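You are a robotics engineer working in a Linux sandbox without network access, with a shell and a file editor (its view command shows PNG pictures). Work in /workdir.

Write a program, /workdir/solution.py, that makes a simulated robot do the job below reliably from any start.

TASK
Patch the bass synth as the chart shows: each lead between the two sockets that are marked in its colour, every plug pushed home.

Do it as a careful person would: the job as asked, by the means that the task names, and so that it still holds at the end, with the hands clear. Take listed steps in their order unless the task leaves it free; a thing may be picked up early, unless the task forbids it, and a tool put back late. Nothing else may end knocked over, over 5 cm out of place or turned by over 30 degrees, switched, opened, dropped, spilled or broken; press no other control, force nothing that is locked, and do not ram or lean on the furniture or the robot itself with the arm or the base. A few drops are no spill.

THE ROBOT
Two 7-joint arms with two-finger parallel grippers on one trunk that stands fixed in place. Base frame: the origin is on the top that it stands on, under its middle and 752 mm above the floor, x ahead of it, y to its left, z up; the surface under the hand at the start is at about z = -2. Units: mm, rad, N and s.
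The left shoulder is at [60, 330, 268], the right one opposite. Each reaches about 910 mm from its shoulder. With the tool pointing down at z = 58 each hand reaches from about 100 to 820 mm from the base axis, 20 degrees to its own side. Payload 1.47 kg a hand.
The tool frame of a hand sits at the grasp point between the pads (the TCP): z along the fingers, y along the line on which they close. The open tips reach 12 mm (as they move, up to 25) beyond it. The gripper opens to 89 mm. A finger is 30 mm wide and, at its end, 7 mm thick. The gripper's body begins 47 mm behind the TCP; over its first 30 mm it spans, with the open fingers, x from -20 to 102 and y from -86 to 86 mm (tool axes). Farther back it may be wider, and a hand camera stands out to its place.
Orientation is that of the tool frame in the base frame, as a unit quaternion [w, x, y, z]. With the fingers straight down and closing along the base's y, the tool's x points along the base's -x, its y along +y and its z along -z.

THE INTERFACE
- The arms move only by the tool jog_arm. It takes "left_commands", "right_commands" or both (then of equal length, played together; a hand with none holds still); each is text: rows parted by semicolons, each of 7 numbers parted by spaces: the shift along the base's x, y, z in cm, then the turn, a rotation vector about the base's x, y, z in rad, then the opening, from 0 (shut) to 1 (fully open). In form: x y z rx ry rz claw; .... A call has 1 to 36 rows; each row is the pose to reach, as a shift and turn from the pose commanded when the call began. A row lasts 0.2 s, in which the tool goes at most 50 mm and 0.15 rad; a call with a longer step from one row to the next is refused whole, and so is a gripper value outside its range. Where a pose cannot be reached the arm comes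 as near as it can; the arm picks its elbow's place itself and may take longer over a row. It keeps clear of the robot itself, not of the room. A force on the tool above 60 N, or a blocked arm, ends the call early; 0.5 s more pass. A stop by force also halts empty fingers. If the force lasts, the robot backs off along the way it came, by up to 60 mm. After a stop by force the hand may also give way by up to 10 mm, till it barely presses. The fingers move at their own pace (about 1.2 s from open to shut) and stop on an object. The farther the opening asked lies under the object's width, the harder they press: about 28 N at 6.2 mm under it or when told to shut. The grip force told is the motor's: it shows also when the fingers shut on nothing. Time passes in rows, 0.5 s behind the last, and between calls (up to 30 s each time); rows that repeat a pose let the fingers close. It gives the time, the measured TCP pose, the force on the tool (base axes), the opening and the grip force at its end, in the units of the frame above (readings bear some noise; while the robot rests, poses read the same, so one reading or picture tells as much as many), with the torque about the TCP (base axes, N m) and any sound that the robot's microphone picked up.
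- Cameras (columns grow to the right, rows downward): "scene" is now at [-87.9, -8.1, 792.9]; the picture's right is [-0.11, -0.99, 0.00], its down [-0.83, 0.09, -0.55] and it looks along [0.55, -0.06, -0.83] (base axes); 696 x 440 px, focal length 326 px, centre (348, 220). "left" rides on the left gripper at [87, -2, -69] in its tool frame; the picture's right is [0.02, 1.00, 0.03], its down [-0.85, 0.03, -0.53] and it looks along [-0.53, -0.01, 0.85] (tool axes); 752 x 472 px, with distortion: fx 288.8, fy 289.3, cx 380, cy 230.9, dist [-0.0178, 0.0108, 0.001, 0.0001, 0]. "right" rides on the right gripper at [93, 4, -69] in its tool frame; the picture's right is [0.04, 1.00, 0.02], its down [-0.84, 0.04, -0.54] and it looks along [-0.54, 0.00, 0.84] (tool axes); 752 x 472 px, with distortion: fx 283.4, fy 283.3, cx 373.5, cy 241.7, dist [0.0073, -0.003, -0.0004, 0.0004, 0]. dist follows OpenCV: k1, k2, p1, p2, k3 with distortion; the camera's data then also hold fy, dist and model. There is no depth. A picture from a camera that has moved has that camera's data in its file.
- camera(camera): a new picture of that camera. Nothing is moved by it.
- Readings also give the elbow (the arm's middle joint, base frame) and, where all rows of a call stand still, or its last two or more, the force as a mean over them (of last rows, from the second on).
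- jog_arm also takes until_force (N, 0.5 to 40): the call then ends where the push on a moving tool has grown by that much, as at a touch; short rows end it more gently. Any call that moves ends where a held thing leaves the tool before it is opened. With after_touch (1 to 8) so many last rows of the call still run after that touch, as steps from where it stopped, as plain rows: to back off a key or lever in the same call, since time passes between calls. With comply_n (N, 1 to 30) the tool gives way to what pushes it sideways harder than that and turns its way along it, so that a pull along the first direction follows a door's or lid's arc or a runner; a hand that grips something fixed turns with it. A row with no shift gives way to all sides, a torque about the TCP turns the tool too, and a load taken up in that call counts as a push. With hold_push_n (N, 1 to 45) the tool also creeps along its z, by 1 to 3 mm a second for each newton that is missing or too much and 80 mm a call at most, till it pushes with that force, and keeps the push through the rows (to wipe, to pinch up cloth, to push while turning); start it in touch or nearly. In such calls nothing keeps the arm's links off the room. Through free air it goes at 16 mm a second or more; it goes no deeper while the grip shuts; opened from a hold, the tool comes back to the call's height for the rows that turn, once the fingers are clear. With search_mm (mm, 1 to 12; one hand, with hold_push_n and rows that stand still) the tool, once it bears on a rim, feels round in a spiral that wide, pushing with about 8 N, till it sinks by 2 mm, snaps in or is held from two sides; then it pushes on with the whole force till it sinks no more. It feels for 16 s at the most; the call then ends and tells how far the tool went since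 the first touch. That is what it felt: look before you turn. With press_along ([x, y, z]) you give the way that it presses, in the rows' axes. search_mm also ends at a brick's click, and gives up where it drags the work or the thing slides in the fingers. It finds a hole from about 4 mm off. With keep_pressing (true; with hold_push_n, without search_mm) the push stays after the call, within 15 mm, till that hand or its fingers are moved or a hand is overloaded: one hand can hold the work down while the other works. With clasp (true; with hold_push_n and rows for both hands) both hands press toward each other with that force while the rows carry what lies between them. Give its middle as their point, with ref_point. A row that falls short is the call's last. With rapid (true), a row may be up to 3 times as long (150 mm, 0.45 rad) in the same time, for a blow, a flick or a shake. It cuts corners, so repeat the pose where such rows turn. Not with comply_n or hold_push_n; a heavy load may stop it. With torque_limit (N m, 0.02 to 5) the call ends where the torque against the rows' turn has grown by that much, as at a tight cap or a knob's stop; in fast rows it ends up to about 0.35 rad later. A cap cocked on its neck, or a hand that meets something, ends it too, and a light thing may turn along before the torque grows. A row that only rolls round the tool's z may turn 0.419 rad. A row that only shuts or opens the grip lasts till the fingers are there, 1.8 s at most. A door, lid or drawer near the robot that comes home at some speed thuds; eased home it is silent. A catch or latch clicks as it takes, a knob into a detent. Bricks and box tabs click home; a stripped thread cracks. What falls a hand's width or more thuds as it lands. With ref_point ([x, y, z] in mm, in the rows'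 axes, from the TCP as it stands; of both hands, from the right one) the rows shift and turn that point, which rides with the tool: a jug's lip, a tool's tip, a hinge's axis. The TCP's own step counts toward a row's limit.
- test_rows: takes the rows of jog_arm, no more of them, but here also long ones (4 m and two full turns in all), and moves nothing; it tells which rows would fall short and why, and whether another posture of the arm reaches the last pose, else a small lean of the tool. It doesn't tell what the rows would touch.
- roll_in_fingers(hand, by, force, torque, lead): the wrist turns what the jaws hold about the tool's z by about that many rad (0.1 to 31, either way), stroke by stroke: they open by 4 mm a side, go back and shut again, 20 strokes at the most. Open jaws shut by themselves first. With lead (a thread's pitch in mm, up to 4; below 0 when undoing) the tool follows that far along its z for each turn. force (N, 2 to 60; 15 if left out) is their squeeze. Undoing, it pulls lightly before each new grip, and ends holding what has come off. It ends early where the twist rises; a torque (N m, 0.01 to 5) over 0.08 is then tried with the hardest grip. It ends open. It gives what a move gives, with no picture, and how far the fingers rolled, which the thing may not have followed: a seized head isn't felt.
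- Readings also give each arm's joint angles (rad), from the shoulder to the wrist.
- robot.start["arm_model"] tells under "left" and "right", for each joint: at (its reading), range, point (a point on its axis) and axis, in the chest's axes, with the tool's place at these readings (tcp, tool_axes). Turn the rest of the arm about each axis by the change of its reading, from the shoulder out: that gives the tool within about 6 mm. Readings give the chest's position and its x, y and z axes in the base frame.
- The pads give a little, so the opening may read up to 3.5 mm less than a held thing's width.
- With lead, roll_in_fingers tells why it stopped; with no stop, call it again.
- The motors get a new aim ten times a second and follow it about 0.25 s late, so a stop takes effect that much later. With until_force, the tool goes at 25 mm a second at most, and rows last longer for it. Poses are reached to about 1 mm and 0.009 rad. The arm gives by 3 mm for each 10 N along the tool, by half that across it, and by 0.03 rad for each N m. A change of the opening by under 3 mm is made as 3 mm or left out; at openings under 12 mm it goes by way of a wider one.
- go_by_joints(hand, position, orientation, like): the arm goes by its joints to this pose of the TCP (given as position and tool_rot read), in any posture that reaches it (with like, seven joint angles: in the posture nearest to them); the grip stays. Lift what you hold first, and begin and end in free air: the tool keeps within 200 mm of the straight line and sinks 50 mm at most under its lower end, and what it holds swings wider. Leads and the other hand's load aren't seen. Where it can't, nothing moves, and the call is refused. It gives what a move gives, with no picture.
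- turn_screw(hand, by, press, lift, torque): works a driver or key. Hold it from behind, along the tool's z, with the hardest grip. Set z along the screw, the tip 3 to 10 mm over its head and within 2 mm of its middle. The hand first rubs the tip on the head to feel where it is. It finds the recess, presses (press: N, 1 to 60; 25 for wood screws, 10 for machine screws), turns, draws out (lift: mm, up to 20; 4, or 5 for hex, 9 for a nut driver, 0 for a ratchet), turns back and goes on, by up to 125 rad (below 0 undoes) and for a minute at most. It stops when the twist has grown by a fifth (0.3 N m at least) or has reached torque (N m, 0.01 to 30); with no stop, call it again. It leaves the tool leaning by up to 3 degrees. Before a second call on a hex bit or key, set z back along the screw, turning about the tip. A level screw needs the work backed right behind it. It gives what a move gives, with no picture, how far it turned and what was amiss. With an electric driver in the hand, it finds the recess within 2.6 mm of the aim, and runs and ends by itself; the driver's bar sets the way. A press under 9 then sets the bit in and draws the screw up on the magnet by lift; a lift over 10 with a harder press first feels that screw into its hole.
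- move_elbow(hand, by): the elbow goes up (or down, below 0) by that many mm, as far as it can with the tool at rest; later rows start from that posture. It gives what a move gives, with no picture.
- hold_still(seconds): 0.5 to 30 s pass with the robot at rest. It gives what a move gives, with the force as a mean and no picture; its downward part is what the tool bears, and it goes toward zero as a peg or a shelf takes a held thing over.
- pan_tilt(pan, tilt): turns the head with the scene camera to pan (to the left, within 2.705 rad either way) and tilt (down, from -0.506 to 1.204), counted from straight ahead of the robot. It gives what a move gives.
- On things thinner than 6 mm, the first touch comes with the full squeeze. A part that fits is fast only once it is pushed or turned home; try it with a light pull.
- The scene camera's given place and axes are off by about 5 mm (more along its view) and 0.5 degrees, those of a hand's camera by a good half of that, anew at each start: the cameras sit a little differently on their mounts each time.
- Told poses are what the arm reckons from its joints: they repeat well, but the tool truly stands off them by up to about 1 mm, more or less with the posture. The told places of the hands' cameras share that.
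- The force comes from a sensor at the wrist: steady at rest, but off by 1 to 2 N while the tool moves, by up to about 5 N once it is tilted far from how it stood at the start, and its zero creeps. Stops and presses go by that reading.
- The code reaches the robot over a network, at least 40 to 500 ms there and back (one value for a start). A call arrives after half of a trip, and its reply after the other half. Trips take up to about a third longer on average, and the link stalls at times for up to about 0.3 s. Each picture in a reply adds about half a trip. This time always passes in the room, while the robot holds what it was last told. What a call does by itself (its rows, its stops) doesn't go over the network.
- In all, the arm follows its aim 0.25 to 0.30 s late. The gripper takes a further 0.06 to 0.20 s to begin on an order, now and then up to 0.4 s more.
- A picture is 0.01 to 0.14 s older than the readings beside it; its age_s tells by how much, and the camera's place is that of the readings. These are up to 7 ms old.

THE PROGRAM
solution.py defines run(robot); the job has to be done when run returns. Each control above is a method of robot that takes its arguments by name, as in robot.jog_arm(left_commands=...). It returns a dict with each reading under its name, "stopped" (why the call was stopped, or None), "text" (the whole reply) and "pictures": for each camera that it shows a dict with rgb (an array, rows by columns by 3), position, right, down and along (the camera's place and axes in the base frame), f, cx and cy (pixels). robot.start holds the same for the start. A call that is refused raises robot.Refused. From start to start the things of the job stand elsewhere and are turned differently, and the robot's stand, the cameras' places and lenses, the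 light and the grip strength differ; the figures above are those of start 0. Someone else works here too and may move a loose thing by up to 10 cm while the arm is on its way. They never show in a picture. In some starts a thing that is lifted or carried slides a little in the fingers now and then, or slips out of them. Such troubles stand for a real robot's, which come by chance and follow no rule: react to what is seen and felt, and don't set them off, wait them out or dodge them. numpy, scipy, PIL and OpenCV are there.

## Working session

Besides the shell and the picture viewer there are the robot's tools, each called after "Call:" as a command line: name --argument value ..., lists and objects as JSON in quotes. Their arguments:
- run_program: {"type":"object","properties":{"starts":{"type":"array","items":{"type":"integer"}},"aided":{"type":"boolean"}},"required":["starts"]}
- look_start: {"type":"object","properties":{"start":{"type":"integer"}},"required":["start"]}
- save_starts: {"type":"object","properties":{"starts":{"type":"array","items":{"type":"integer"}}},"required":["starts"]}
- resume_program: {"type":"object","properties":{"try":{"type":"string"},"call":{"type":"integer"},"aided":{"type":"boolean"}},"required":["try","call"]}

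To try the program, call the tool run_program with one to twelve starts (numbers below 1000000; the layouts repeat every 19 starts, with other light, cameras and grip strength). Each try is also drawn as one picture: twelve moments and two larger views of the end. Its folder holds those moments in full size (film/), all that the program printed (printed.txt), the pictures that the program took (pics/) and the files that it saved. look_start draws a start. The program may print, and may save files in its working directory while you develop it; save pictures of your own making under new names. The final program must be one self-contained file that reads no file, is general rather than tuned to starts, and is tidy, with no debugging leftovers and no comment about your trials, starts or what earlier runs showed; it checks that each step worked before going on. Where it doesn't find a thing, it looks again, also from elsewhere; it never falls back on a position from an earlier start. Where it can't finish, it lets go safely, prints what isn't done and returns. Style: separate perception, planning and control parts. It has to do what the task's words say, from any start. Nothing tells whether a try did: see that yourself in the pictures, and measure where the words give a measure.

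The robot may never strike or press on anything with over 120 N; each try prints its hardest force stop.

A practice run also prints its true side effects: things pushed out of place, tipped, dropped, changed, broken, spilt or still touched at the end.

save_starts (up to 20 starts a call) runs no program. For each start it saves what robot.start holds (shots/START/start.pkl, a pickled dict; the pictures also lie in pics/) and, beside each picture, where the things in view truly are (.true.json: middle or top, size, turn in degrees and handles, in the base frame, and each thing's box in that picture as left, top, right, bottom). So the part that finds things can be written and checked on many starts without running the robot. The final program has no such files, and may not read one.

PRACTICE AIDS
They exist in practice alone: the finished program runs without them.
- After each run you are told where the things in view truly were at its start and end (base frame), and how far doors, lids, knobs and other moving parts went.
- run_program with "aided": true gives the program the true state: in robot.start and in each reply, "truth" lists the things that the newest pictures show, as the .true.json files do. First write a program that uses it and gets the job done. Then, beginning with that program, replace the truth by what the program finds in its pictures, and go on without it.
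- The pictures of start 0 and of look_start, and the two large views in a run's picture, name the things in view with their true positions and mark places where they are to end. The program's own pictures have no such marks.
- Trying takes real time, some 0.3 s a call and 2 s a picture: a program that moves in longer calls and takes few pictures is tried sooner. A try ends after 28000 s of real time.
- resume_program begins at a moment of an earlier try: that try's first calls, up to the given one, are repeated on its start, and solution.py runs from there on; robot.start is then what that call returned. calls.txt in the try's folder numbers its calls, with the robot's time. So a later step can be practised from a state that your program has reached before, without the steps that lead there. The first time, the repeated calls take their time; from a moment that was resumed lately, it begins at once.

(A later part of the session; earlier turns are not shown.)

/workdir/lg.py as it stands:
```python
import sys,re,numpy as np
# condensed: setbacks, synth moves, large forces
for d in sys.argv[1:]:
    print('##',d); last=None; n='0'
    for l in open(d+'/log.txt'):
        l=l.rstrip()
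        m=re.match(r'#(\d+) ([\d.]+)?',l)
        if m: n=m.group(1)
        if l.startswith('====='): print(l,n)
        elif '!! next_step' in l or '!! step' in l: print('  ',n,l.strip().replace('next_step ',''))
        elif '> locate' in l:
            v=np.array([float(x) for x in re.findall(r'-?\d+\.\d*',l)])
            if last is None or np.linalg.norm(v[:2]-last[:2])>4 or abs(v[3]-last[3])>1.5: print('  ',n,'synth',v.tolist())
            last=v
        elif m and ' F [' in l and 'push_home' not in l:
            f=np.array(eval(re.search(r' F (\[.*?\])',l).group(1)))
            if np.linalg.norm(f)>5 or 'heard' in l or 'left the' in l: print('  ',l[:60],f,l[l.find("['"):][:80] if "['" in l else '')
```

```bash
cd /workdir && cat src/10_view.py src/13_plugs.py
```

```text
# ---------------------------------------------------------------- perception

class View:
    """One picture, freed of distortion, with the pose of its camera."""

    def __init__(self, picture, side=None, tool=None, opening=FULL_OPENING):
        self.focal = np.array([picture["f"], picture.get("fy", picture["f"])], float)
        self.middle = np.array([picture["cx"], picture["cy"]], float)
        self.rgb = np.ascontiguousarray(picture["rgb"], np.uint8)
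        if "dist" in picture:
            lens = np.array([[self.focal[0], 0, self.middle[0]], [0, self.focal[1], self.middle[1]], [0, 0, 1]])
            maps = cv2.initUndistortRectifyMap(lens, np.array(picture["dist"], float), None, lens,
                                               self.rgb.shape[1::-1], cv2.CV_32FC1)
            self.rgb = cv2.remap(self.rgb, *maps, cv2.INTER_CUBIC, borderMode=cv2.BORDER_REPLICATE)
        axes = np.array([picture["right"], picture["down"], picture["along"]], float).T
        self.told = Pose(np.array(picture["position"], float), Rotation.from_matrix(axes).as_matrix())
        self.side, self.tool = side, tool
        self.calibrate(Calibration())
        self.open = self._past_hand(opening)

    def calibrate(self, calibration):
        self.camera = calibration.correct(self.told)
        self.image = self.rgb.astype(np.float32) * calibration.gains.astype(np.float32)
        self.hue, self.saturation, self.value = cv2.split(cv2.cvtColor(self.image, cv2.COLOR_RGB2HSV))
        self.white = self.image.min(2)
        self.chroma = self.value - self.white
        self.hues, self._covers = calibration.hues, {}

    def _past_hand(self, opening):
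        """1 where the camera's own hand is not in the way."""
        mask = np.ones(self.rgb.shape[:2], np.float32)
        if self.tool is not None:
            for block in hand_parts(opening)[:11]:
                corners = self.tool.to_base(block.reshape(-1, 3))
                corners = corners[self.depth(corners) > 5]
                if len(corners) > 2:
                    cv2.fillConvexPoly(mask, cv2.convexHull(self.pixel(corners).round().astype(np.int32)), 0)
        return cv2.erode(mask, np.ones((11, 11), np.uint8), borderValue=0)

    def overlook(self, points):
        """Leave out the part of the picture that a convex thing with these points fills."""
        pixels = self.pixel(points[self.depth(points) > 20])
        if len(pixels) > 2:
            cv2.fillConvexPoly(self.open, cv2.convexHull(pixels.round().astype(np.int32)), 0)

    def depth(self, points):
        return (points - self.camera.p) @ self.camera.R[:, 2]

    def pixel(self, points, camera=None):
        local = (camera or self.camera).to_local(points)
        return local[..., :2] / np.maximum(local[..., 2:], 1e-3) * self.focal + self.middle

    def ray(self, pixels):
        flat = (np.asarray(pixels, float) - self.middle) / self.focal
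        return unit(np.concatenate([flat, np.ones(flat.shape[:-1] + (1,))], -1) @ self.camera.R.T)

    def at_height(self, pixels, z):
        ray = self.ray(pixels)
        return self.camera.p + ray * ((z - self.camera.p[2]) / np.minimum(ray[..., 2], -1e-3))[..., None]

    def sample(self, layer, points):
        """Values of a picture-sized layer where the points show, 0 beyond the picture."""
        return read_pixels(layer, self.pixel(points))

    def hue_match(self, colour):
        """1 where the hue is nearer to this lead's than to its neighbours' on the colour wheel."""
        gaps = [wrap(hue - self.hues[colour]) for name, hue in self.hues.items() if name != colour]
        above = min(min(g for g in gaps if g > 0) / 2, 26)
        below = min(min(-g for g in gaps if g < 0) / 2, 26)
        off = wrap(self.hue - self.hues[colour])
        return ramp(np.minimum(above - off, off + below), -2, 2)

    def cover(self, colour):
        """How much of each pixel something of a lead's colour fills."""
        if colour not in self._covers:
            tint = (self.chroma * self.hue_match(colour) * ramp(self.saturation, 0.15, 0.35)).astype(np.float32)
            window = np.ones((5, 5), np.uint8)
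            vivid = ramp(cv2.dilate(self.saturation * (tint > 25), window), 0.42, 0.55)
            self._covers[colour] = vivid * ramp(tint / np.maximum(cv2.dilate(tint, window), 40), 0.15, 0.75)
        return self._covers[colour]

    def leads(self):
        """How much of each pixel any lead fills."""
        if "any" not in self._covers:
            self._covers["any"] = np.max([self.cover(colour) for colour in HUES], 0)
        return self._covers["any"]


@dataclass
class Calibration:
    """A camera's true seat against the told one (in its own axes), and how it shows colours."""
    seat: np.ndarray = field(default_factory=lambda: np.zeros(6))
    gains: np.ndarray = field(default_factory=lambda: np.ones(3))
    hues: dict = field(default_factory=HUES.copy)

    def correct(self, told):
        twist = Rotation.from_rotvec(np.radians(self.seat[3:])).as_matrix()
        return Pose(told.to_base(self.seat[:3]), told.R @ twist)


def read_pixels(layer, pixels):
    return ndimage.map_coordinates(layer, [pixels[..., 1], pixels[..., 0]], order=1, output=np.float32)


def level_grid(centre, half, step):
    """A square of level points around the centre, indexed by x and then y."""
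    ticks = np.arange(-half, half + step / 2, step)
    return centre + ticks[:, None, None] * X + ticks[None, :, None] * Y


def peaks(layer, least, spacing):
    """Indices of the local maxima, the strongest first."""
    found = np.argwhere((layer >= ndimage.maximum_filter(layer, 5)) & (layer > least))
    kept = np.zeros((0, 2), int)
    for index in found[np.argsort(-layer[tuple(found.T)])][:2000]:
        if not len(kept) or norm(kept - index).min() > spacing:
            kept = np.vstack([kept, index])
    return kept


def triangulate(views, pixels):
    """The point nearest to the rays through one pixel of each view."""
    across = [np.eye(3) - np.outer(ray, ray) for ray in (v.ray(px) for v, px in zip(views, pixels))]
    return np.linalg.solve(sum(across), sum(m @ v.camera.p for m, v in zip(across, views)))


def climb(score, start, steps, rounds=7):
    """The parameters near `start` with the highest score, and that score; `score` takes many at once."""
    moves = np.array(list(itertools.product(*[(0, -1, 1) if step else (0,) for step in steps]))) * steps
    best, top = np.array(start, float), None
    for _ in range(3 * rounds):
        scores = score(best + moves)
        best, top = best + moves[scores.argmax()], scores.max()
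        if scores.argmax() == 0:
            moves, rounds = moves * 0.6, rounds - 1
            if not rounds:
                break
    return best, top


# Points of a plug's coloured outline from the middle of its barrel: along, across, the edge's taper there, and the
# weights for a free plug and for a gripped one, whose sides are mirrored in the pads.
PLUG_SIDES = np.array([(t, s * r, *rest) for s in (1, -1) for t, r, *rest in (
    (11, 7, 0, 1, 0), (6, 7, 0, 1, 0), (0, 7, 0, 1, 0), (-5, 7, 0, 1, 0), (-10, 7, 0, 1, 0), (-14.3, 6.15, 1, 1, 0),
    (-15.1, 5.35, 2, 1, 2), (-18.5, 4.15, 0, 0.8, 0.5), (-21, 3.8, 0, 0.8, 0.5), (-24, 3.35, 0, 0.8, 0.5),
    (-25.9, 2.7, 9, 0, 2))])
PLUG_END = np.array([(14, s * r, *rest) for s in (1, -1) for r, *rest in ((5.5, 1.3, 0), (4, 1.3, 1), (1.5, 1.3, 2))])


def outline_match(view, layer, centres, axes, scale, reach, gripped):
    """From 0 to 1: how well the layer has edges along the outlines of plugs so placed."""
    centres, axes = centres[:, None], axes[:, None]
    sight = unit(centres + scale * BARREL / 2 * axes - view.camera.p)
    slant = (sight * axes).sum(-1, keepdims=True)
    across, ahead = unit(np.cross(axes, sight)), unit(axes - slant * sight)
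    t, r, taper, *side_weights = PLUG_SIDES.T[..., None]
    sides, side_normals = t * axes + r * across, unit(np.sign(r) * across - taper * ahead)
    t, r, *end_weights = PLUG_END.T[..., None]
    bulge = -np.sign(slant) * unit(sight - slant * axes) * np.sqrt(BARREL_RADIUS ** 2 - r ** 2)
    points = centres + scale * np.concatenate([sides, t * axes + r * across + bulge], 1)
    reach = reach * np.maximum(1, 1.15 * view.depth(centres) / view.focal[0])[..., None]
    normals = reach * np.concatenate([side_normals, np.sign(t) * ahead], 1)
    contrast = view.sample(layer, points - normals) - view.sample(layer, points + normals)
    end_on = ramp(abs(slant).ravel(), 0.85, 1)
    return np.average(contrast, 1, np.r_[side_weights[gripped], end_weights[gripped]].ravel()) * (1 - 0.4 * end_on)


def slanting(yaw, rise):
    return heading(yaw) * np.cos(np.radians(rise)) + Z * np.sin(np.radians(rise))


def square_to(axis):
    """Two directions square to the axis and to each other."""
    return np.linalg.svd(axis[None])[2][1:]


class PlugFinder:
    """Finds plugs of one colour by fitting their outline to one or more pictures.

    A placing is a plug's centre and axis in one row.
    """

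    def __init__(self, views, colour, world, gripped=False):
        self.views, self.colour, self.world, self.gripped = views, colour, world, gripped
        self.radius = BARREL_RADIUS * world.scale
        self.layers = [cv2.GaussianBlur(view.cover(colour), (0, 0), 0.8) for view in views]

    def lying(self):
        """The plugs that lie about, the clearest first."""
        plugs = []
        for view in self.views:
            for pixel in self._thick_spots(view):
                if all(norm(view.pixel(plug.centre) - pixel) > 16 * view.focal[0] / view.depth(plug.centre)
                       for plug in plugs):
                    plug = self._settle(self._along_ray(view, pixel))
                    if plug.quality > 0.6 and self.world.distance(plug.centre) > 3:
                        plugs.append(plug)
        for plug in plugs:
            plug.quality -= 0.15 * (self._seen(plug.centre[None]).sum() < 2)
        plugs.sort(key=lambda plug: -plug.quality)
        return [plug for k, plug in enumerate(plugs) if all(norm(plug.centre - p.centre) > 11 for p in plugs[:k])]

    def again(self, plug):
        """A lying plug seen from nearer by."""
        axes = [turn(Z, yaw) @ plug.axis for yaw in range(-24, 25, 8)]
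        plug = self._best(level_grid(plug.centre, 8, 2).reshape(-1, 3), axes)
        return self._polish(plug, [X, Y], [0.06 * np.cross(Z, plug.axis)])

    def hanging(self, around):
        """A plug that hangs on its cord near that point."""
        points = (level_grid(around, 100, 2.5)[..., None, :] + np.arange(-70, 71, 2.5)[:, None] * Z).reshape(-1, 3)
        for view in self.views:
            size = view.sample(self._thickness(view), points) * view.depth(points) / view.focal[0] / self.radius
            points = points[(0.6 < size) & (size < 1.6)]
        axes = [-Z] + [slanting(yaw, -76) for yaw in range(0, 360, 60)]
        plug = self._best(np.vstack([around, points[::1 + len(points) // 3000]]), axes)
        return self._polish(plug, np.eye(3), 0.08 * square_to(plug.axis))

    def shifted(self, plug, directions, spans):
        """A plug that can only have shifted along the directions, by up to the spans."""
        shifts = np.array(list(itertools.product(*[np.arange(-span, span + 0.1) for span in spans])))
        return self._polish(self._best(plug.centre + shifts @ directions, [plug.axis]), 0.4 * np.array(directions))

    def ranged(self, plug):
        """A plug close before the camera; its size in the picture tells how far away it is."""
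        sight = unit(plug.centre - self.views[0].camera.p)
        across = unit(np.cross(plug.axis, sight))
        plug = self.shifted(plug, [plug.axis, across], [12, 3])
        fits = [self._polish(Plug(plug.centre + farther * sight, plug.axis), [0.5 * plug.axis, 0.3 * across, sight])
                for farther in range(-12, 13, 4)]
        return max(fits, key=lambda fit: self._sharp_score(np.r_[fit.centre, fit.axis][None]))

    def _seen(self, points):
        return np.array([(view.sample(view.open, points) > 0.5) & ~self.world.synth.hides(points, view.camera.p)
                         for view in self.views])

    def _score(self, placings, reach):
        centres, axes = placings[:, :3], unit(placings[:, 3:])
        seen = self._seen(centres)
        matches = [outline_match(view, layer, centres, axes, self.world.scale, reach, self.gripped)
                   for view, layer in zip(self.views, self.layers)]
        afloat = centres[:, 2] > self.world.floor(centres) + self.radius + 5
        return (matches * seen).sum(0) / np.maximum(seen.sum(0), 1 + afloat * (len(self.views) > 1))

    def _sharp_score(self, placings):
        return self._score(placings, 1.9) + self._score(placings, 0.7)

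    def _best(self, centres, axes):
        placings = np.array([[*centre, *axis] for centre in centres for axis in axes])
        return Plug(*np.split(placings[self._score(placings, 2.6).argmax()], 2))

    def _polish(self, plug, shifts, swings=np.zeros((0, 3))):
        """The best fit that steps of the centre and of the axis along the given vectors lead to."""
        start, steps = np.r_[plug.centre, plug.axis], block_diag(shifts, swings)
        counts, _ = climb(lambda x: self._sharp_score(start + x @ steps), np.zeros(len(steps)), np.ones(len(steps)), 5)
        best = start + counts @ steps
        return Plug(best[:3], unit(best[3:]), self._score(best[None], 1.9)[0])

    def _settle(self, plug):
        """The best fit near this plug; it is taken to lie flat unless another placing fits clearly better."""
        if self._seen(plug.centre[None]).sum() > 1:
            plug = self._polish(plug, np.diag([1.5, 1.5, 2.5]), 0.14 * square_to(plug.axis))
        flat = Plug(np.r_[plug.centre[:2], self.world.floor(plug.centre) + self.radius], heading(azimuth(plug.axis)))
        flat = self._polish(flat, [2 * X, 2 * Y], [0.1 * np.cross(Z, flat.axis)])
        return flat if flat.quality > plug.quality - 0.04 or plug.centre[2] < flat.centre[2] + 3 else plug

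    def _thickness(self, view):
        mask = (view.cover(self.colour) * view.open > 0.5).astype(np.uint8)
        return cv2.GaussianBlur(cv2.distanceTransform(mask, cv2.DIST_L2, cv2.DIST_MASK_PRECISE), (0, 0), 1)

    def _thick_spots(self, view):
        """Pixels where the colour is too wide for a cord."""
        thickness, spots = self._thickness(view), []
        for row, col in peaks(thickness[20:-20, 20:-20], 2.5, 10) + 20:
            point = view.at_height([col, row], self.world.table + self.radius)
            size = thickness[row, col] * view.depth(point) / view.focal[0] / self.radius
            if 0.62 < size < 2 and self.world.synth.outside(point) < 560 and point[0] > 120:
                spots.append((-view.chroma[row, col], col, row))
        return [np.array(spot[1:]) for spot in sorted(spots)[:14]]

    def _along_ray(self, view, pixel):
        """The best of many placings along the ray through a pixel."""
        levels = self.world.table + self.radius + np.arange(0, 140, CASE_HEIGHT * self.world.scale / 16)
        centres = np.array([view.at_height(pixel, z) for z in levels])
        filled = np.array([other.sample(layer, centres) > 0.5 for other, layer in zip(self.views, self.layers)])
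        likely = (filled | ~self._seen(centres)).all(0) & (self.world.distance(centres) > 0)
        likely[0] = True
        axes = [slanting(yaw, rise) for yaw in range(0, 360, 15) for rise in (0, 30, -30, -65)]
        placings = np.array([[*(centre + shift * axis), *axis]
                             for centre in centres[likely] for axis in axes for shift in (-7, -3.5, 0, 3.5, 7)])
        return Plug(*np.split(placings[self._score(placings, 2.6).argmax()], 2))


def finger_room(views, plug):
    """The opening with which the fingers come down on the least cord beside a lying plug, and how much that is."""
    across = heading(azimuth(plug.axis) + 90)
    choices = []
    for opening, drawback in ((28, 0), (22, 0.02), (36, 0.03), (44, 0.06)):
        sides = np.outer([1, -1], opening / 2 + np.arange(-1, 10)).reshape(-1, 1, 1)
        points = plug.centre - 3 * Z + sides * across + np.arange(-16, 15, 2)[:, None] * plug.axis
        choices.append((drawback + np.min([view.sample(view.leads(), points) for view in views], 0).mean(), opening))
    return min(choices)[::-1]
```

```bash
cd /workdir && cat src/20_kin.py; cat off.py; cat t4.py
```

```text
# ------------------------------------------------------------------ planning

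class Kinematics:
    """One arm's joints; all methods take many postures at once."""

    LINK_RADII = np.repeat([65.0, 65.0, 60.0, 55.0, 52.0, 45.0, 72.0, 38.0], 4)

    def __init__(self, model, chest):
        self.rest = np.array(model["at"])
        self.low, self.high = np.array(model["range"]).T
        self.points = chest.to_base(np.array(model["point"]))
        self.axes = unit(model["axis"]) @ chest.R.T
        tool_axes = Rotation.from_matrix(np.array(model["tool_axes"]).T).as_matrix()
        self.tool = Pose(chest.to_base(np.array(model["tcp"])), chest.R @ tool_axes)

    def forward(self, q):
        """TCP positions, tool axes, and the points and axes of the joints."""
        R, t = np.tile(np.eye(3), (len(q), 1, 1)), np.zeros((len(q), 3))
        points, axes = [], []
        for angle, point, axis in zip((q - self.rest).T, self.points, self.axes):
            points.append(R @ point + t)
            axes.append(R @ axis)
            R = R @ Rotation.from_rotvec(angle[:, None] * axis).as_matrix()
            t = points[-1] - R @ point
        return R @ self.tool.p + t, R @ self.tool.R, np.stack(points, 1), np.stack(axes, 1)

    def solve(self, poses, q, rounds=40):
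        """Postures near q, and with its roll of the upper arm, that reach the poses; and whether each does."""
        goal_p, goal_R = np.array([pose.p for pose in poses]), np.array([pose.R for pose in poses])
        seed = q
        for left in range(rounds, 0, -1):
            p, R, points, axes = self.forward(q)
            error = np.c_[(goal_p - p) / 300, rotvec(goal_R @ R.transpose(0, 2, 1))]
            effect = np.concatenate([np.cross(axes, p[:, None] - points) / 300, axes], 2)
            crowded = np.maximum(q - self.high + 0.45, 0) + np.minimum(q - self.low - 0.45, 0)
            wish = (-0.6 * crowded + 0.3 * (seed - q) * (np.arange(7) == 2)) * (left > 6)
            rest = error - np.einsum("nij,ni->nj", effect, wish)
            gram = effect.transpose(0, 2, 1) @ effect + 2e-3 * np.eye(6)
            step = wish + (effect @ np.linalg.solve(gram, rest[..., None]))[..., 0]
            step /= np.maximum(abs(step).max(1, keepdims=True) / 0.4, 1)
            q = np.clip(q + step, self.low + 0.12, self.high - 0.12)
        return q, (norm(error) < 0.004) & (q[:, 3] > 0.6)

    def seeds(self, pose, rolls):
        """Rough postures for the pose; rolling the upper arm turns the shoulder's housing elsewhere."""
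        swing = np.radians(azimuth(pose.p - 200 * pose.R[:, 2] - self.points[0])) * self.axes[0, 2]
        return [[swing - roll, 0.2 * np.cos(roll), roll, 1.9, twist, 1.1, spin]
                for roll in rolls for twist in (-0.7, 0.7) for spin in (-2.2, 0, 2.2) if roll == 0 or swing < 0.3]

    def links(self, q):
        """Centres of the balls of LINK_RADII that cover the arm; the last four are the shoulder's housing."""
        _, R, points, axes = self.forward(q)
        shoulder, upper, elbow, wrist, flange = (points[:, k] for k in (0, 2, 3, 5, 6))
        along = np.einsum("ni,ni->n", elbow - wrist, axes[:, 4])[:, None] * axes[:, 4]
        chain = [(2 * shoulder + upper) / 3, upper, elbow, wrist + 0.7 * along, wrist, flange - 97 * R[..., 2], flange]
        housing = shoulder - 72 * np.sign(shoulder[:, 1:2]) * axes[:, 1]
        rise = unit(upper - shoulder)
        pairs = list(zip(chain, chain[1:])) + [(wrist, wrist), (housing - 40 * rise, housing + 120 * rise)]
        return np.stack([a + (b - a) * share for a, b in pairs for share in (0.25, 0.5, 0.75, 1)], 1)

    def strain(self, q):
        """How awkward postures are: near a joint's end, stretched, or with the elbow swung aside."""
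        room = np.minimum(q - self.low, self.high - q).min(-1)
        aside = 0.25 * abs(q[..., 2]) + 2 * abs(np.sin(q[..., 1]) * np.sin(q[..., 2]))
        return 4 * np.maximum(0.4 - room, 0) + 2 * np.maximum(1 - q[..., 3], 0) + aside


def joint_distance(a, b):
    return norm((a - b) * [1, 1, 1, 1, 0.7, 0.7, 0.7])


def hand_points(opening, coarse=False):
    """Points all over the hand's surface, densest on the fingers."""
    points = []
    for block in hand_parts(opening):
        spacing = 35 if coarse else 5 if block[..., 2].max() > 0 else 12
        ticks = [np.linspace(0, 1, 2 + int(norm(np.diff(block, axis=k)).max() / spacing)) for k in range(3)]
        shares = np.array([s for s in itertools.product(*ticks) if 0 in s or 1 in s])
        weights = np.stack([1 - shares, shares], -1)
        points.append(np.einsum("ni,nj,nk,ijkd->nd", *weights.transpose(1, 0, 2), block))
    return np.concatenate(points)


HAND_OUTLINE, HAND_SURFACE = hand_points(50, coarse=True), hand_points(24)


@dataclass
class World:
    """What is known of the work place.

    `filled` are the sockets with a plug in them, `home` or not; `hanging` is where a lead hangs from a hand;
    `loose` has points of each lead that still lies on the table.
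    """
    table: float
    synth: Synth = None
    chart: Chart = None
    filled: set = field(default_factory=set)
    home: set = field(default_factory=set)
    hanging: np.ndarray = None
    loose: dict = field(default_factory=dict)

    @property
    def scale(self):
        return self.synth.scale

    def floor(self, points):
        """Height of the table or the panel, whichever lies under the points."""
        return np.where(self.synth.outside(points) < 0, self.synth.origin[2], self.table)

    def distance(self, points):
        """Distance from the synth, its knobs, the plugs standing in it and the chart."""
        synth, scale = self.synth, self.scale
        local = synth.frame.to_local(points)
        outside = synth.outside(points)
        cheeks = np.maximum(outside, scale * (CASE_HALF - CHEEK_WIDTH) - abs(local[..., 1]))
        least = np.minimum(corner_distance(outside, local[..., 2] + 5),
                           corner_distance(cheeks, local[..., 2] - scale * CHEEK_RISE))
        plugs = SOCKET_VU[[SOCKETS.index(name) for name in self.filled]]
        for places, radius, height in ((KNOB_VU, KNOB_RADIUS + 3, KNOB_HEIGHT + 3),
                                       (plugs, BARREL_RADIUS, BARREL + SLEEVE)):
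            if len(places):
                level = cKDTree(places * scale).query(local[..., :2])[0] - radius * scale
                least = np.minimum(least, corner_distance(level, local[..., 2] - height * scale))
        if self.chart is not None:
            least = np.minimum(least, self.chart.distance(points) - 12)
        return least

    def room(self, pose, socket=None):
        """The clearance of a hand that works down among the things, on the plug in that socket if one is named."""
        points = pose.to_base(HAND_SURFACE)
        others = replace(self, filled=self.filled - {socket})
        return min(others.distance(points).min(), points[:, 2].min() - self.table + 5)

    def headroom(self, points):
        """Distance from all that a hand in passing keeps clear of, arching cords included."""
        least = np.minimum(self.distance(points), points[..., 2] - self.table - 30)
        for socket in self.filled:
            least = np.minimum(least, norm(points - self.synth.upright(socket, 0).centre) - self.scale * CORD / 2)
        return least

    def clear_of_cords(self, pose, direction=Z):
        """The first pose along the direction from which the hand can pass freely."""
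        lifts = np.outer(np.arange(0, 300, 10), direction)
        clear = self.headroom(pose.to_base(HAND_OUTLINE) + lifts[:, None]).min(1) > 10
        return pose.shifted(lifts[clear.argmax() if clear.any() else -1])


@dataclass
class Course:
    """Poses that an arm can pass through in a row, with its postures at the two ends."""
    poses: list
    first: np.ndarray
    last: np.ndarray
    cost: float
    detail: object


class Planner:
    """Finds postures and ways for one arm."""

    def __init__(self, side, kinematics, world):
        self.sign, self.kinematics, self.world = SIDES[side], kinematics, world
        self.other_arm = None

    def arm_clearance(self, q):
        """The clearance of the arm, and that of its shoulder's housing, which may come close to the chart."""
        links = self.kinematics.links(q)
        distance = np.minimum(self.world.distance(links), links[..., 2] - self.world.table)
        distance = np.minimum(distance, self.other_arm.distance(links) - 20)
        distance -= Kinematics.LINK_RADII
        return distance[:, :-4].min(1), distance[:, -4:].min(1)

    def courses(self, options):
        """All ways for the arm to follow the options, each (poses, cost, detail) with as many poses."""
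        chart = self.world.chart
        rolls = (0, -0.6, -2.6) if chart and chart.distance(self.kinematics.points[0]) < 135 else (0,)
        trials = [(option, seed) for option in options for seed in self.kinematics.seeds(option[0][-1], rolls)]
        if not trials:
            return []
        q, postures, works = np.array([seed for _, seed in trials]), [], True
        for k in reversed(range(len(options[0][0]))):
            q, reached = self.kinematics.solve([option[0][k] for option, _ in trials], q, 14 if postures else 40)
            works = works & reached & (abs(q - postures[-1]).max(1) < 1.2 if postures else True)
            postures.append(q)
        clearance, housing = np.min([self.arm_clearance(q) for q in postures], 0)
        effort = self.kinematics.strain(np.array(postures)).max(0)
        effort += 1.5 * ramp(clearance, 45, 5) + 3 * ramp(housing, 6, -4)
        found, known = [], set()
        for k in np.flatnonzero(works & (clearance > 5)):
            poses, cost, detail = trials[k][0]
            key = (id(poses), *np.round(postures[0][k] / 0.4))
            if key not in known:
                known.add(key)
                found.append(Course(poses, postures[-1][k], postures[0][k], cost + effort[k], detail))
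        return found

    def passable(self, start, end, tether, strict):
        """Whether the joints can go straight from one posture to the other."""
        q = np.linspace(start, end, 16)
        p, R, _, _ = self.kinematics.forward(q)
        if tether is not None and norm(p - tether[0]).max() > max(tether[1], *norm(p[[0, -1]] - tether[0])):
            return False
        if norm(p - np.linspace(p[0], p[-1], 16)).max() > 170 or p[:, 2].min() < p[[0, -1], 2].min() - 40:
            return False
        clearance, housing = self.arm_clearance(q)
        if strict and housing.min() < min(0, housing[0], housing[-1]):
            return False
        hand = HAND_OUTLINE @ R.transpose(0, 2, 1) + p[:, None]
        free = self.world.headroom(hand) if strict or tether is None else self.world.distance(hand) - 30
        clearance = np.minimum(clearance, np.minimum(free, self.other_arm.distance(hand)).min(1))
        if self.world.hanging is not None:
            clearance = np.minimum(clearance, norm((hand - self.world.hanging)[..., :2]).min(1) - 50)
        wanted = np.minimum(20, np.minimum(clearance[0] - 3 + np.arange(16), clearance[-1] + 12 - np.arange(16)))
        return (clearance >= wanted).all()

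    def route(self, start, end, tether, strict):
        """Postures to pass between two others, or None; a tether (point, length) limits the way."""
        if self.passable(start, end, tether, strict):
            return []
        between = np.linspace(start, end, 5)
        p, R, _, _ = self.kinematics.forward(between)
        routes = []
        for lift, line in itertools.product((0, 40, 90, 160), (np.linspace(p[0], p[-1], 5), p)):
            q, reached = self.kinematics.solve([Pose(a + lift * Z, b) for a, b in zip(line, R)], between, 20)
            if tether is not None:
                reached &= norm(line + lift * Z - tether[0]) < tether[1]
            routes += [list(q[stops]) for stops in ([2], [1, 3], [1, 2, 3], [0, 2, 4]) if reached[stops].all()]
        for stops in sorted(routes, key=len):
            if all(self.passable(a, b, tether, strict) for a, b in zip([start] + stops, stops + [end])):
                return stops
        return None

    def viewpoints(self, target, distances, facings, tilts):
        """Poses that put the target amid the free part of the picture; earlier choices are preferred."""
        options = []
        for choice in itertools.product(enumerate(distances), enumerate(facings), enumerate(tilts)):
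            ranks, (distance, facing, tilt) = zip(*choice)
            R = attitude(facing, tilt)
            pose = Pose(target - R @ [90 - 0.29 * distance, 0, 0.956 * distance - 69], R)
            if self.world.headroom(pose.to_base(HAND_OUTLINE)).min() > 15:
                options.append(([pose], 0.5 * sum(ranks), None))
        return self.courses(options)
import pickle,glob,sys,time,subprocess
subprocess.run('sh build.sh',shell=True)
from lib import *
from tl import tile
np.set_printoptions(suppress=True, precision=1, linewidth=200)
def load(f):
    d=pickle.load(open(f,'rb'))
    v=View(d['pic'],d['side'],Pose(*d['tool']),d['width']); v.calibrate(Calibration(d['seat'],d['gains'],d.get('hues',HUES))); v.d=d; v.name=f; v.truth=d['truth']
    return v
def world_of(v):
    d=v.d
    w=World(d['table'],d['synth'] and Synth(*d['synth']),d['chart'] and Chart(Pose(*d['chart'][:2]),*d['chart'][2:]),set(d['filled']))
    return w
def start_of(k): return pickle.load(open(f'shots/{k}/start.pkl','rb'))
class Fake:
    class Refused(Exception): pass
    def __init__(s,k): s.start=start_of(k)
import json
def true_plugs(truth,scale=None):
    out=[]
    for t in truth or []:
        if 'plug' in t['name']:
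            s=scale or t['size'][2]/70
            a=heading(t['yaw']-90.) if t.get('tilt',0)>80 else -Z
            out.append((t['name'].split()[0],Plug(np.array(t['centre'])-9*s*a,a),t.get('tilt',0)))
    return out
def start_truth(k): return json.load(open(f'shots/{k}/pics/000_scene.true.json'))['things']
def run_views(d,pat='*'):
    fs=sorted(glob.glob(f'{d}/v*.pkl')); cal={}; w=None
    for f in fs:
        if 'view_' in f: continue
        x=pickle.load(open(f,'rb'))
        cal.setdefault(x['side'],Calibration(x['seat'],x['gains']))
        if w is None: w=world_of(load(f))
        if len(cal)==2: break
    vs=[load(f) for f in sorted(glob.glob(f'{d}/v{pat}.pkl'))]
    vs=[v for v in vs if v.side in cal]
    for v in vs: v.calibrate(cal[v.side])
    return vs,w
def draw(v,plugs,s=1,col=(255,0,255),im=None):
    im=v.rgb.copy() if im is None else im
    for p in plugs:
        n=unit(np.cross(p.axis,p.centre-v.camera.p))
        P=p.centre+s*np.array([t*p.axis+l*n for t,l in ((14,0),(44,0),(14,0),(14,7),(-14,7),(-26,0),(-14,-7),(14,-7),(14,0))])
        cv2.polylines(im,[(v.pixel(P)*16).round().astype(np.int32)],False,col,1,cv2.LINE_AA,4)
    return im
def crop(im,px,r=40,z=3):
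    x,y=np.round(px).astype(int); im=np.pad(im,((r,r),(r,r),(0,0))); x=np.clip(x,0,im.shape[1]-2*r); y=np.clip(y,0,im.shape[0]-2*r)
    return cv2.resize(im[y:y+2*r,x:x+2*r],None,fx=z,fy=z,interpolation=cv2.INTER_CUBIC)
def grey(l): return np.repeat((np.clip(l,0,1)*255).astype(np.uint8)[...,None],3,2)
def worlds():
    import os
    if os.path.exists('v/worlds.pkl'): D=pickle.load(open('v/worlds.pkl','rb'))
    else:
        D={}
        for d in sorted(glob.glob('runs/01[12]_*')):
            f=sorted(glob.glob(d+'/v*_run.pkl'))
            if f:
                x=pickle.load(open(f[0],'rb')); D[int(d.split('start')[1])]={k:x[k] for k in ('table','synth','chart','filled')}
        pickle.dump(D,open('v/worlds.pkl','wb'))
    class V: pass
    out={}
    for k in sorted(D):
        v=V(); v.d=D[k]; out[k]=world_of(v)
    return out
def fake_arms(k,w):
    arms=both_arms(Fake(k),w)
    for a in arms:
        pose=Pose(np.array([320.,480*a.sign,340]),attitude(0,0))
        q,ok=a.kinematics.solve([pose]*6,np.array(a.kinematics.seeds(pose,(0,))))
        a.q,a.pose=q[ok][0],pose
    return arms
from off import *
W=worlds()
for k in map(int,sys.argv[1:]):
    w=W[k]; w.filled=set(); vs,_=run_views(glob.glob(f'runs/01[12]_start{k}')[-1],'*run')
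    cols=patching_order(w.chart.patch)
    w.loose={c:np.concatenate([lead_points(v,c,w.synth) for v in vs]) for c in cols}
    while cols:
        c=cols.pop(0)
        arms=fake_arms(k,w); A=arms[0] if c in('blue','orange','purple') else arms[1]; B=A.other
        V=[v for v in vs if v.side==A.side]
        if not V: continue
        t=time.time()
        ps=PlugFinder(V,c,w).lying()[:2]
        def go(arm,cs,tether=None,stay=False):
            for strict,c in itertools.product((1,0),arm.ranked(cs,tether or arm.held and arm.other.held)[:8]):
                st=arm.planner.route(arm.q,c.first,tether,strict)
                if st is not None:
                    s='%.1f/d%.1f/%d%s'%(c.cost,joint_distance(c.first,arm.q),len(st),'' if strict else 'L'); arm.q,arm.pose=(c.first,c.poses[0]) if stay else (c.last,c.poses[-1]); return c,s
            raise Setback(str(len(cs)))
        def to(arm,pose):
            q,ok=arm.kinematics.solve([pose],arm.q[None]); arm.q,arm.pose=q[0],pose
            if not ok[0]: out.append('UNREACH')
        def park(a): P=fake_arms(k,w)[a.sign<0]; a.q,a.pose,a.held=P.q,P.pose,None
        out=[]
        try:
            g,s=go(A,A.planner.grasps(ps,V,[]),stay=True); h=A.held=g.detail.held; out+=['g',s,'%.0f'%np.degrees(np.arctan2(h.axis[2],h.axis[0]))]
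            w.loose.pop(c)
            if not can_insert(A.held):
                out+=['SET']; d,s=go(A,A.planner.set_downs(A.held,A.pose)); p=A.held.to_base(A.pose); out+=[s,g.detail.plug.centre,p.centre,p.axis]; p.centre[2]=w.table+7; p.axis[2]=0; park(A)
                g,s=go(A,A.planner.grasps([p],V,[]),stay=True); h=A.held=g.detail.held; out+=['g',s,'%.0f'%np.degrees(np.arctan2(h.axis[2],h.axis[0]))]
            so=Lead.first_of(w.chart.patch[c],B); s2=[x for x in w.chart.patch[c] if x!=so][0]
            for m in range(3):
                spot=catching_spot(w.synth,so,B.sign,m)
                out+=['d']; d,s=go(A,A.planner.dangles(A.held,A.pose,spot)); out+=[s]
                w.hanging=spot
                try: out+=['c']; b,s=go(B,B.planner.catches(spot,so),stay=True); to(B,b.poses[2]); B.held=CATCH_SEAT; out+=[s,'%.0f'%(b.detail-w.synth.yaw)]; break
                except Setback as e: out+=['MISS',e]
                finally: w.hanging=None
            cs=B.ranked(B.planner.insertions(B.held,so),1); path=np.array([p.p for p in [B.pose]+cs[0].poses])
            out+=['e']; e,s=go(A,A.planner.escorts(A.held,A.pose,path,cs[0].detail),(B.pose.p,CORD),True); out+=[s]
            out+=['B']; b,s=go(B,cs); out+=[s]; A.q,A.pose=e.last,e.poses[-1]; w.filled.add(so); park(B)
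            out+=['A']; b,s=go(A,A.planner.insertions(A.held,s2),(w.synth.upright(so,40).centre,290)); out+=[s,'%.0f'%(b.detail-w.synth.yaw)]
        except Setback as e: out+=['FAIL',e]; w.hanging=None
        w.filled|=set(w.chart.patch[c])
        if any(x in map(str,out) for x in('FAIL','MISS','SET','UNREACH')) or len(sys.argv)==2: print(k,c[0],*out,flush=True)
```

```bash
cd /workdir && python3 lg.py runs/017_start{191,202,203,205,206,207} | cut -c1-190
```

```text
## runs/017_start191
===== yellow 25
   29 synth [526.2, 33.1, 52.6, -9.8, 0.92]
   #32 60.6 r swing<travel<pick_up [410.5, -223.6, 142.9] F [4. [ 4.   0.8 -3.2] 
   #33 64.6 r pick_up [410.2, -222.9, 62.3] F [4.1, 0.8, -3.1]  [ 4.1  0.8 -3.1] 
   #35 66.5 r grip<pick_up [410.0, -222.8, 62.4] F [4.1, 1.0, - [ 4.1  1.  -3. ] 
   #36 68.1 r pick_up [410.2, -223.9, 32.8] F [4.0, 0.9, -3.0]  [ 4.   0.9 -3. ] 
   #38 72.9 r pick_up [411.1, -224.1, 17.8] F [4.0, 0.9, -3.2]  [ 4.   0.9 -3.2] 
   #39 74.4 r grip<pinch<close_on [411.0, -224.2, 17.7] F [4.0, [ 4.   0.9 -3.3] 
   #40 80.3 r pick_up [409.3, -223.2, 142.3] F [4.3, 0.8, -3.5] [ 4.3  0.8 -3.5] 
   44 !! the lead has caught on something
   49 !! the lead has caught on something
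===== purple 148
   #197 465.8 r press<sink<insert [528.3, -45.9, 92.2] F [-2.6, [-2.6 -0.9  5.4] 
   222 !! the lead has caught on something
   #234 573.0 l press<feel_for_hole<insert [464.5, -36.9, 110.1 [-1.7  1.6  4.6] 
   #240 581.1 l press<feel_for_hole<insert [463.3, -36.0, 110.2 [-1.6  1.6  5.4] 
   #246 589.4 l press<feel_for_hole<insert [466.0, -35.3, 110.1 [-1.7  0.6  5.5] 
   #261 610.8 l press<sink<insert [469.7, -36.4, 102.7] F [-5.2 [-5.2  3.9 11.3] 
   #262 612.1 l press<sink<insert [469.7, -36.3, 102.6] F [-3.3 [-3.3  3.1 11.6] 
   #263 613.3 l sink<insert [467.3, -35.7, 99.1] F [-1.4, 1.6,  [-1.4  1.6  6.8] 
   #264 614.6 l press<sink<insert [467.1, -35.6, 98.6] F [-4.1, [-4.1  3.7 13.7] 
===== green 283
   308 !! the lead has caught on something
   313 !! the lead has caught on something
   #316 750.2 r dangle [521.9, 106.6, 705.8] F [0.0, -2.8, 4.2] [ 0.  -2.8  4.2] 
   #330 780.0 r glide [636.6, -76.5, 573.4] F [0.1, -2.7, 4.6]  [ 0.1 -2.7  4.6] 
   #378 880.9 r press<feel_for_hole<insert [468.1, 3.7, 110.6]  [-2.3 -1.2  4.8] 
   #388 894.8 r press<sink<insert [471.7, 3.5, 99.1] F [-2.8, - [-2.8 -1.9  4.5] 
===== orange 408
   #452 1070.4 r press<feel_for_hole<insert [553.9, 109.2, 107. [-2.3 -1.   5.2] 
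   #458 1078.5 r press<feel_for_hole<insert [556.1, 109.8, 108. [-1.8 -2.1  5.3] 
   #509 1184.9 l press<sink<insert [486.4, 80.7, 94.1] F [-2.4, [-2.4  1.4  4.2] 
===== blue 527
   548 !! the right arm found no way
   #577 1384.6 r press<sink<insert [560.3, 146.9, 98.3] F [-2.2 [-2.2 -3.1  4. ] 
   #619 1478.1 l press<sink<insert [493.3, 120.1, 98.1] F [-3.9 [-3.9  1.5  4.1] 
   #621 1480.8 l press<sink<insert [493.1, 119.9, 91.7] F [-2.6 [-2.6  1.8  6.6] 
===== red 638
   659 !! the lead has caught on something
   #676 1624.8 r glide [556.3, -16.7, 639.6] F [0.2, -2.9, 4.4] [ 0.2 -2.9  4.4] 
   #677 1631.8 r glide [611.8, -109.1, 572.3] F [0.2, -2.8, 4.2 [ 0.2 -2.8  4.2] 
## runs/017_start202
===== yellow 26
   30 synth [563.1, 2.8, 58.0, -6.4, 0.97]
   #76 182.1 l press<sink<insert [574.0, -35.3, 98.3] F [-2.4,  [-2.4  0.4  8. ] 
   #115 265.5 r press<sink<insert [560.6, -124.5, 100.6] F [-3. [-3.2 -1.5 10.4] 
===== purple 133
   #180 430.8 r press<sink<insert [570.9, -82.4, 100.9] F [-2.4 [-2.4 -1.7  6.4] 
   213 !! the plug is not home yet
   #231 524.0 l press<sink<insert [503.6, -74.8, 100.0] F [-0.1 [-0.1  0.9  5.1] 
===== green 273
   #321 754.5 l press<sink<insert [583.7, 45.2, 106.4] F [-0.8, [-0.8 -0.5  5. ] 
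   #323 756.9 l press<sink<insert [583.8, 45.2, 99.9] F [-2.1,  [-2.1  1.2  8.1] 
   #324 758.2 l press<sink<insert [583.6, 45.4, 99.3] F [-3.6,  [-3.6  1.6 11.7] 
   #325 759.4 l press<sink<insert [583.4, 45.5, 99.1] F [-2.7,  [-2.7  1.3 12.3] 
   #326 760.6 l press<sink<insert [583.4, 45.6, 98.7] F [-2.7,  [-2.7  0.1 13.2] 
   352 !! the lead has caught on something
   #372 861.7 r press<feel_for_hole<insert [505.1, -32.3, 120.1 [-1.1 -1.1  4.8] 
   #382 873.8 r press<sink<insert [509.2, -32.5, 107.1] F [-2.7 [-2.7 -2.5  7.5] 
   #383 875.0 r press<sink<insert [509.0, -33.0, 104.8] F [-3.4 [-3.4 -1.3  8.1] 
   #384 876.2 r press<sink<insert [508.7, -33.0, 102.0] F [-2.6 [-2.6 -1.3  8.7] 
===== orange 405
   #463 1055.1 r press<sink<insert [588.6, 88.0, 106.3] F [-2.4 [-2.4 -0.9  4.7] 
   #464 1056.3 r press<sink<insert [588.4, 87.8, 103.0] F [-3.0 [-3.  -1.4  5.4] 
   #465 1057.6 r press<sink<insert [588.3, 87.8, 100.2] F [-1.9 [-1.9 -1.6  6.6] 
   #466 1058.8 r press<sink<insert [588.3, 87.5, 99.2] F [-2.9, [-2.9 -1.7 10.1] 
   #504 1134.9 l press<sink<insert [518.0, 52.4, 98.4] F [-2.0, [-2.   1.6  8.2] 
===== blue 521
   #567 1300.7 r press<sink<insert [594.0, 130.8, 104.7] F [-3. [-3.2 -2.   5.7] 
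   #569 1303.1 r press<sink<insert [593.6, 130.4, 99.3] F [-1.7 [-1.7 -1.1  7.1] 
   #605 1377.7 l press<sink<insert [522.6, 95.2, 99.7] F [-2.5, [-2.5  0.9  9.3] 
===== red 623
   658 !! the right arm found no way
   658 !! the right arm found no way
   #710 1636.1 l press<sink<insert [518.0, 9.7, 97.7] F [-2.7,  [-2.7 -0.2  7.5] 
   #747 1736.0 r press<sink<insert [500.2, -114.2, 101.5] F [-0 [-0.9 -0.8  5.4] 
## runs/017_start203
===== yellow 26
   31 synth [540.6, -1.6, 56.8, 20.5, 0.94]
   #104 227.9 r press<sink<insert [584.1, -99.0, 99.6] F [-2.2, [-2.2 -0.5  5.9] 
===== purple 125
   #216 466.5 l press<sink<insert [523.5, -86.7, 102.7] F [-1.2 [-1.2  1.3  5.1] 
   #217 467.7 l press<sink<insert [523.4, -87.2, 102.1] F [-3.1 [-3.1  3.2  9.9] 
===== green 237
   #289 634.0 l press<feel_for_hole<insert [536.2, 36.9, 112.6] [-0.3  0.6  5.2] 
   #299 646.2 l press<sink<insert [539.2, 38.8, 100.1] F [-1.6, [-1.6  0.7  5.2] 
   #300 647.4 l press<sink<insert [539.2, 38.7, 95.9] F [-2.2,  [-2.2  0.9  5.3] 
===== orange 361
===== blue 469
   #525 1129.5 r press<sink<insert [514.1, 108.8, 103.8] F [-2. [-2.5 -1.9  8. ] 
   #526 1130.6 r press<sink<insert [513.9, 108.6, 103.5] F [-2. [-2.1 -1.5 10.7] 
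   #527 1131.8 r press<sink<insert [513.5, 108.4, 103.1] F [-1. [-1.  -1.1 11.1] 
   #528 1133.0 r press<sink<insert [513.4, 108.2, 102.9] F [-1. [-1.6 -1.  13.2] 
   #529 1134.2 r press<sink<insert [513.4, 108.2, 102.9] F [-1. [-1.3 -1.  13.4] 
   #531 1136.3 r press<sink<insert [510.4, 106.9, 94.0] F [3.1, [ 3.1  4.4 -1.1] 
===== red 587
   773 !! the plug did not find its hole
   #805 1591.0 l press<sink<insert [498.8, -16.5, 105.7] F [-1. [-1.6  1.6  8.9] 
   #806 1592.2 l press<sink<insert [499.2, -17.1, 105.6] F [-2. [-2.3  1.7 11.9] 
   #807 1593.1 l sink<insert [495.9, -18.0, 100.0] F [-2.0, 0.6 [-2.   0.6  5.2] 
   #843 1658.8 r press<sink<insert [535.5, -119.9, 103.1] F [-2 [-2.8 -0.8  5.2] 
   #844 1660.0 r press<sink<insert [535.4, -119.9, 102.8] F [-3 [-3.5 -0.9 11. ] 
## runs/017_start205
===== yellow 26
   30 synth [556.8, -0.3, 50.6, 3.6, 0.83]
   #57 128.3 l grip<pinch<close_on [549.4, -24.9, 296.7] F [-0. [-0.1  0.   0. ] ['stopped in row 1 (left hand): the held thing left the tool; the commanded pose
   #107 187.5 l grip<pinch<close_on [547.1, -25.2, 297.4] F [-0 [-0.1  0.1  0.2] ['stopped in row 1 (left hand): the held thing left the tool; the commanded pose
   111 !! the hanging plug could not be caught
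   180 !! the hanging plug could not be caught
   #256 397.2 l press<sink<insert [574.7, -36.7, 98.9] F [-3.8, [-3.8  1.6  9.3] 
   #257 398.4 l press<sink<insert [574.6, -36.7, 98.7] F [-4.0, [-4.   2.9 12.8] 
   #258 399.5 l press<sink<insert [574.3, -36.8, 98.4] F [-2.0, [-2.   1.5 12.8] 
   #259 400.6 l press<sink<insert [574.2, -36.7, 98.2] F [-1.9, [-1.9  0.8 13.6] 
   #260 401.7 l press<sink<insert [573.8, -36.7, 97.5] F [-0.6, [-0.6  0.4 14.1] 
   #261 402.9 l press<sink<insert [573.7, -36.7, 97.4] F [-0.5, [-0.5  0.7 14.2] 
   #262 403.8 l sink<insert [570.8, -36.5, 87.9] F [3.4, -3.1,  [ 3.4 -3.1  2.7] 
   #263 404.9 l press<sink<insert [570.9, -36.5, 88.0] F [4.2,  [ 4.2 -3.9  0.4] 
   #302 478.4 r press<sink<insert [572.4, -111.4, 93.0] F [-3.4 [-3.4 -1.   5. ] 
   #303 479.5 r press<sink<insert [571.9, -111.2, 89.1] F [-2.2 [-2.2 -1.   5.3] 
===== purple 321
===== green 425
===== orange 548
===== blue 666
   #750 1423.8 l press<sink<insert [506.3, 71.3, 90.5] F [-1.4, [-1.4  0.5  5.2] 
===== red 767
   855 !! the hanging plug could not be caught
## runs/017_start206
===== yellow 26
   32 synth [532.6, -150.3, 49.8, -5.2, 0.94]
   #120 282.3 r press<sink<insert [532.7, -263.5, 99.2] F [-8.3 [-8.3  0.  11.1] 
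   #121 283.5 r press<sink<insert [532.3, -263.4, 98.8] F [-0.6 [-0.6  1.1  5.6] 
   #122 284.8 r press<sink<insert [532.0, -263.2, 98.4] F [-6.0 [-6.  -0.9 14.4] 
   #123 286.0 r press<sink<insert [531.8, -263.5, 98.3] F [-1.2 [-1.2  0.1 11.3] 
   #125 288.5 r press<sink<insert [529.2, -263.3, 89.0] F [-0.1 [-0.1  1.2  5.1] 
===== purple 143
   #190 454.2 r press<sink<insert [541.6, -224.7, 93.4] F [-3.2 [-3.2 -0.8  6.3] 
   #191 455.5 r press<sink<insert [541.1, -224.6, 89.8] F [-1.4 [-1.4 -0.8  5.8] 
   #192 456.8 r press<sink<insert [540.7, -224.6, 86.9] F [-0.5 [-0.5 -0.7  5.7] 
   #237 543.2 l press<sink<insert [478.5, -220.8, 91.8] F [-1.1 [-1.1  1.2  5.5] 
   #238 544.5 l press<sink<insert [478.2, -220.3, 89.8] F [-1.6 [-1.6  1.   7.4] 
===== green 258
   #319 735.9 l press<sink<insert [550.0, -112.7, 91.2] F [-2.8 [-2.8  1.9  6.1] 
   #320 737.2 l press<sink<insert [549.7, -112.6, 88.2] F [-0.9 [-0.9 -0.3  6.2] 
===== orange 383
===== blue 484
   #531 1212.7 r press<sink<insert [556.9, -36.2, 88.7] F [-0.7 [-0.7 -0.8  5.2] 
   #575 1297.0 l press<sink<insert [494.0, -67.3, 96.4] F [-1.8 [-1.8  1.3  4.6] 
   #576 1298.3 l press<sink<insert [493.8, -67.3, 95.9] F [-4.1 [-4.1  3.6 10.1] 
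   #577 1299.5 l press<sink<insert [493.6, -67.0, 95.1] F [-2.8 [-2.8  2.  10.8] 
   #578 1300.8 l press<sink<insert [493.3, -67.0, 93.8] F [-2.3 [-2.3  1.8 11.4] 
   #579 1302.0 l press<sink<insert [493.1, -66.5, 92.9] F [-0.2 [-0.2 -0.5 10.6] 
   #580 1303.3 l press<sink<insert [492.7, -66.9, 92.0] F [-1.2 [-1.2  0.4 12.5] 
   #581 1304.5 l press<sink<insert [492.6, -66.6, 91.2] F [-1.7 [-1.7  0.8 13.2] 
   #582 1305.8 l press<sink<insert [492.5, -66.2, 87.8] F [1.4, [ 1.4 -1.3  9.6] 
===== red 601
   #661 1493.2 l press<sink<insert [490.7, -145.3, 88.5] F [0.7 [0.7 0.6 5. ] 
   #698 1565.2 r press<sink<insert [477.6, -258.4, 99.2] F [-7. [-7.2 -0.6  6.6] 
   #699 1566.5 r press<sink<insert [477.2, -258.3, 98.8] F [0.2 [0.2 1.1 5.5] 
   #700 1567.7 r press<sink<insert [476.7, -258.5, 97.9] F [-7. [-7.1  0.1 17.2] 
   #701 1569.0 r press<sink<insert [476.6, -258.5, 97.6] F [3.1 [3.1 0.9 6. ] 
   #702 1570.2 r press<sink<insert [476.1, -258.5, 96.7] F [-7. [-7.1 -0.4 18.8] 
   #704 1572.7 r press<sink<insert [475.1, -258.2, 91.6] F [-1. [-1.   0.7  7.2] 
## runs/017_start207
===== yellow 28
   32 synth [567.9, 13.5, 62.3, 7.9, 0.97]
   #90 228.3 l press<sink<insert [587.5, -25.3, 100.3] F [-1.0, [-1.   0.7  5. ] 
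   #129 304.0 r press<sink<insert [596.0, -108.2, 103.9] F [-1. [-1.5 -1.3  4.7] 
===== purple 150
   #210 494.9 r press<sink<insert [596.0, -66.3, 106.4] F [-2.5 [-2.5 -1.6  4.1] 
   #211 496.1 r press<sink<insert [596.0, -66.1, 103.7] F [-2.8 [-2.8 -2.   5.6] 
===== green 265
   #360 833.0 r press<feel_for_hole<insert [520.3, -35.2, 121.3 [-1.1 -2.1  4.6] 
   #371 847.1 r press<sink<insert [523.4, -34.5, 101.3] F [-1.7 [-1.7 -2.5  5. ] 
===== orange 389
===== blue 529
   #590 1397.3 r press<sink<insert [567.4, 139.5, 102.2] F [-1. [-1.8 -3.3  5.9] 
===== red 650
   #737 1724.3 r press<sink<insert [535.7, -116.4, 103.3] F [-2 [-2.1 -2.7  5.3] 
```

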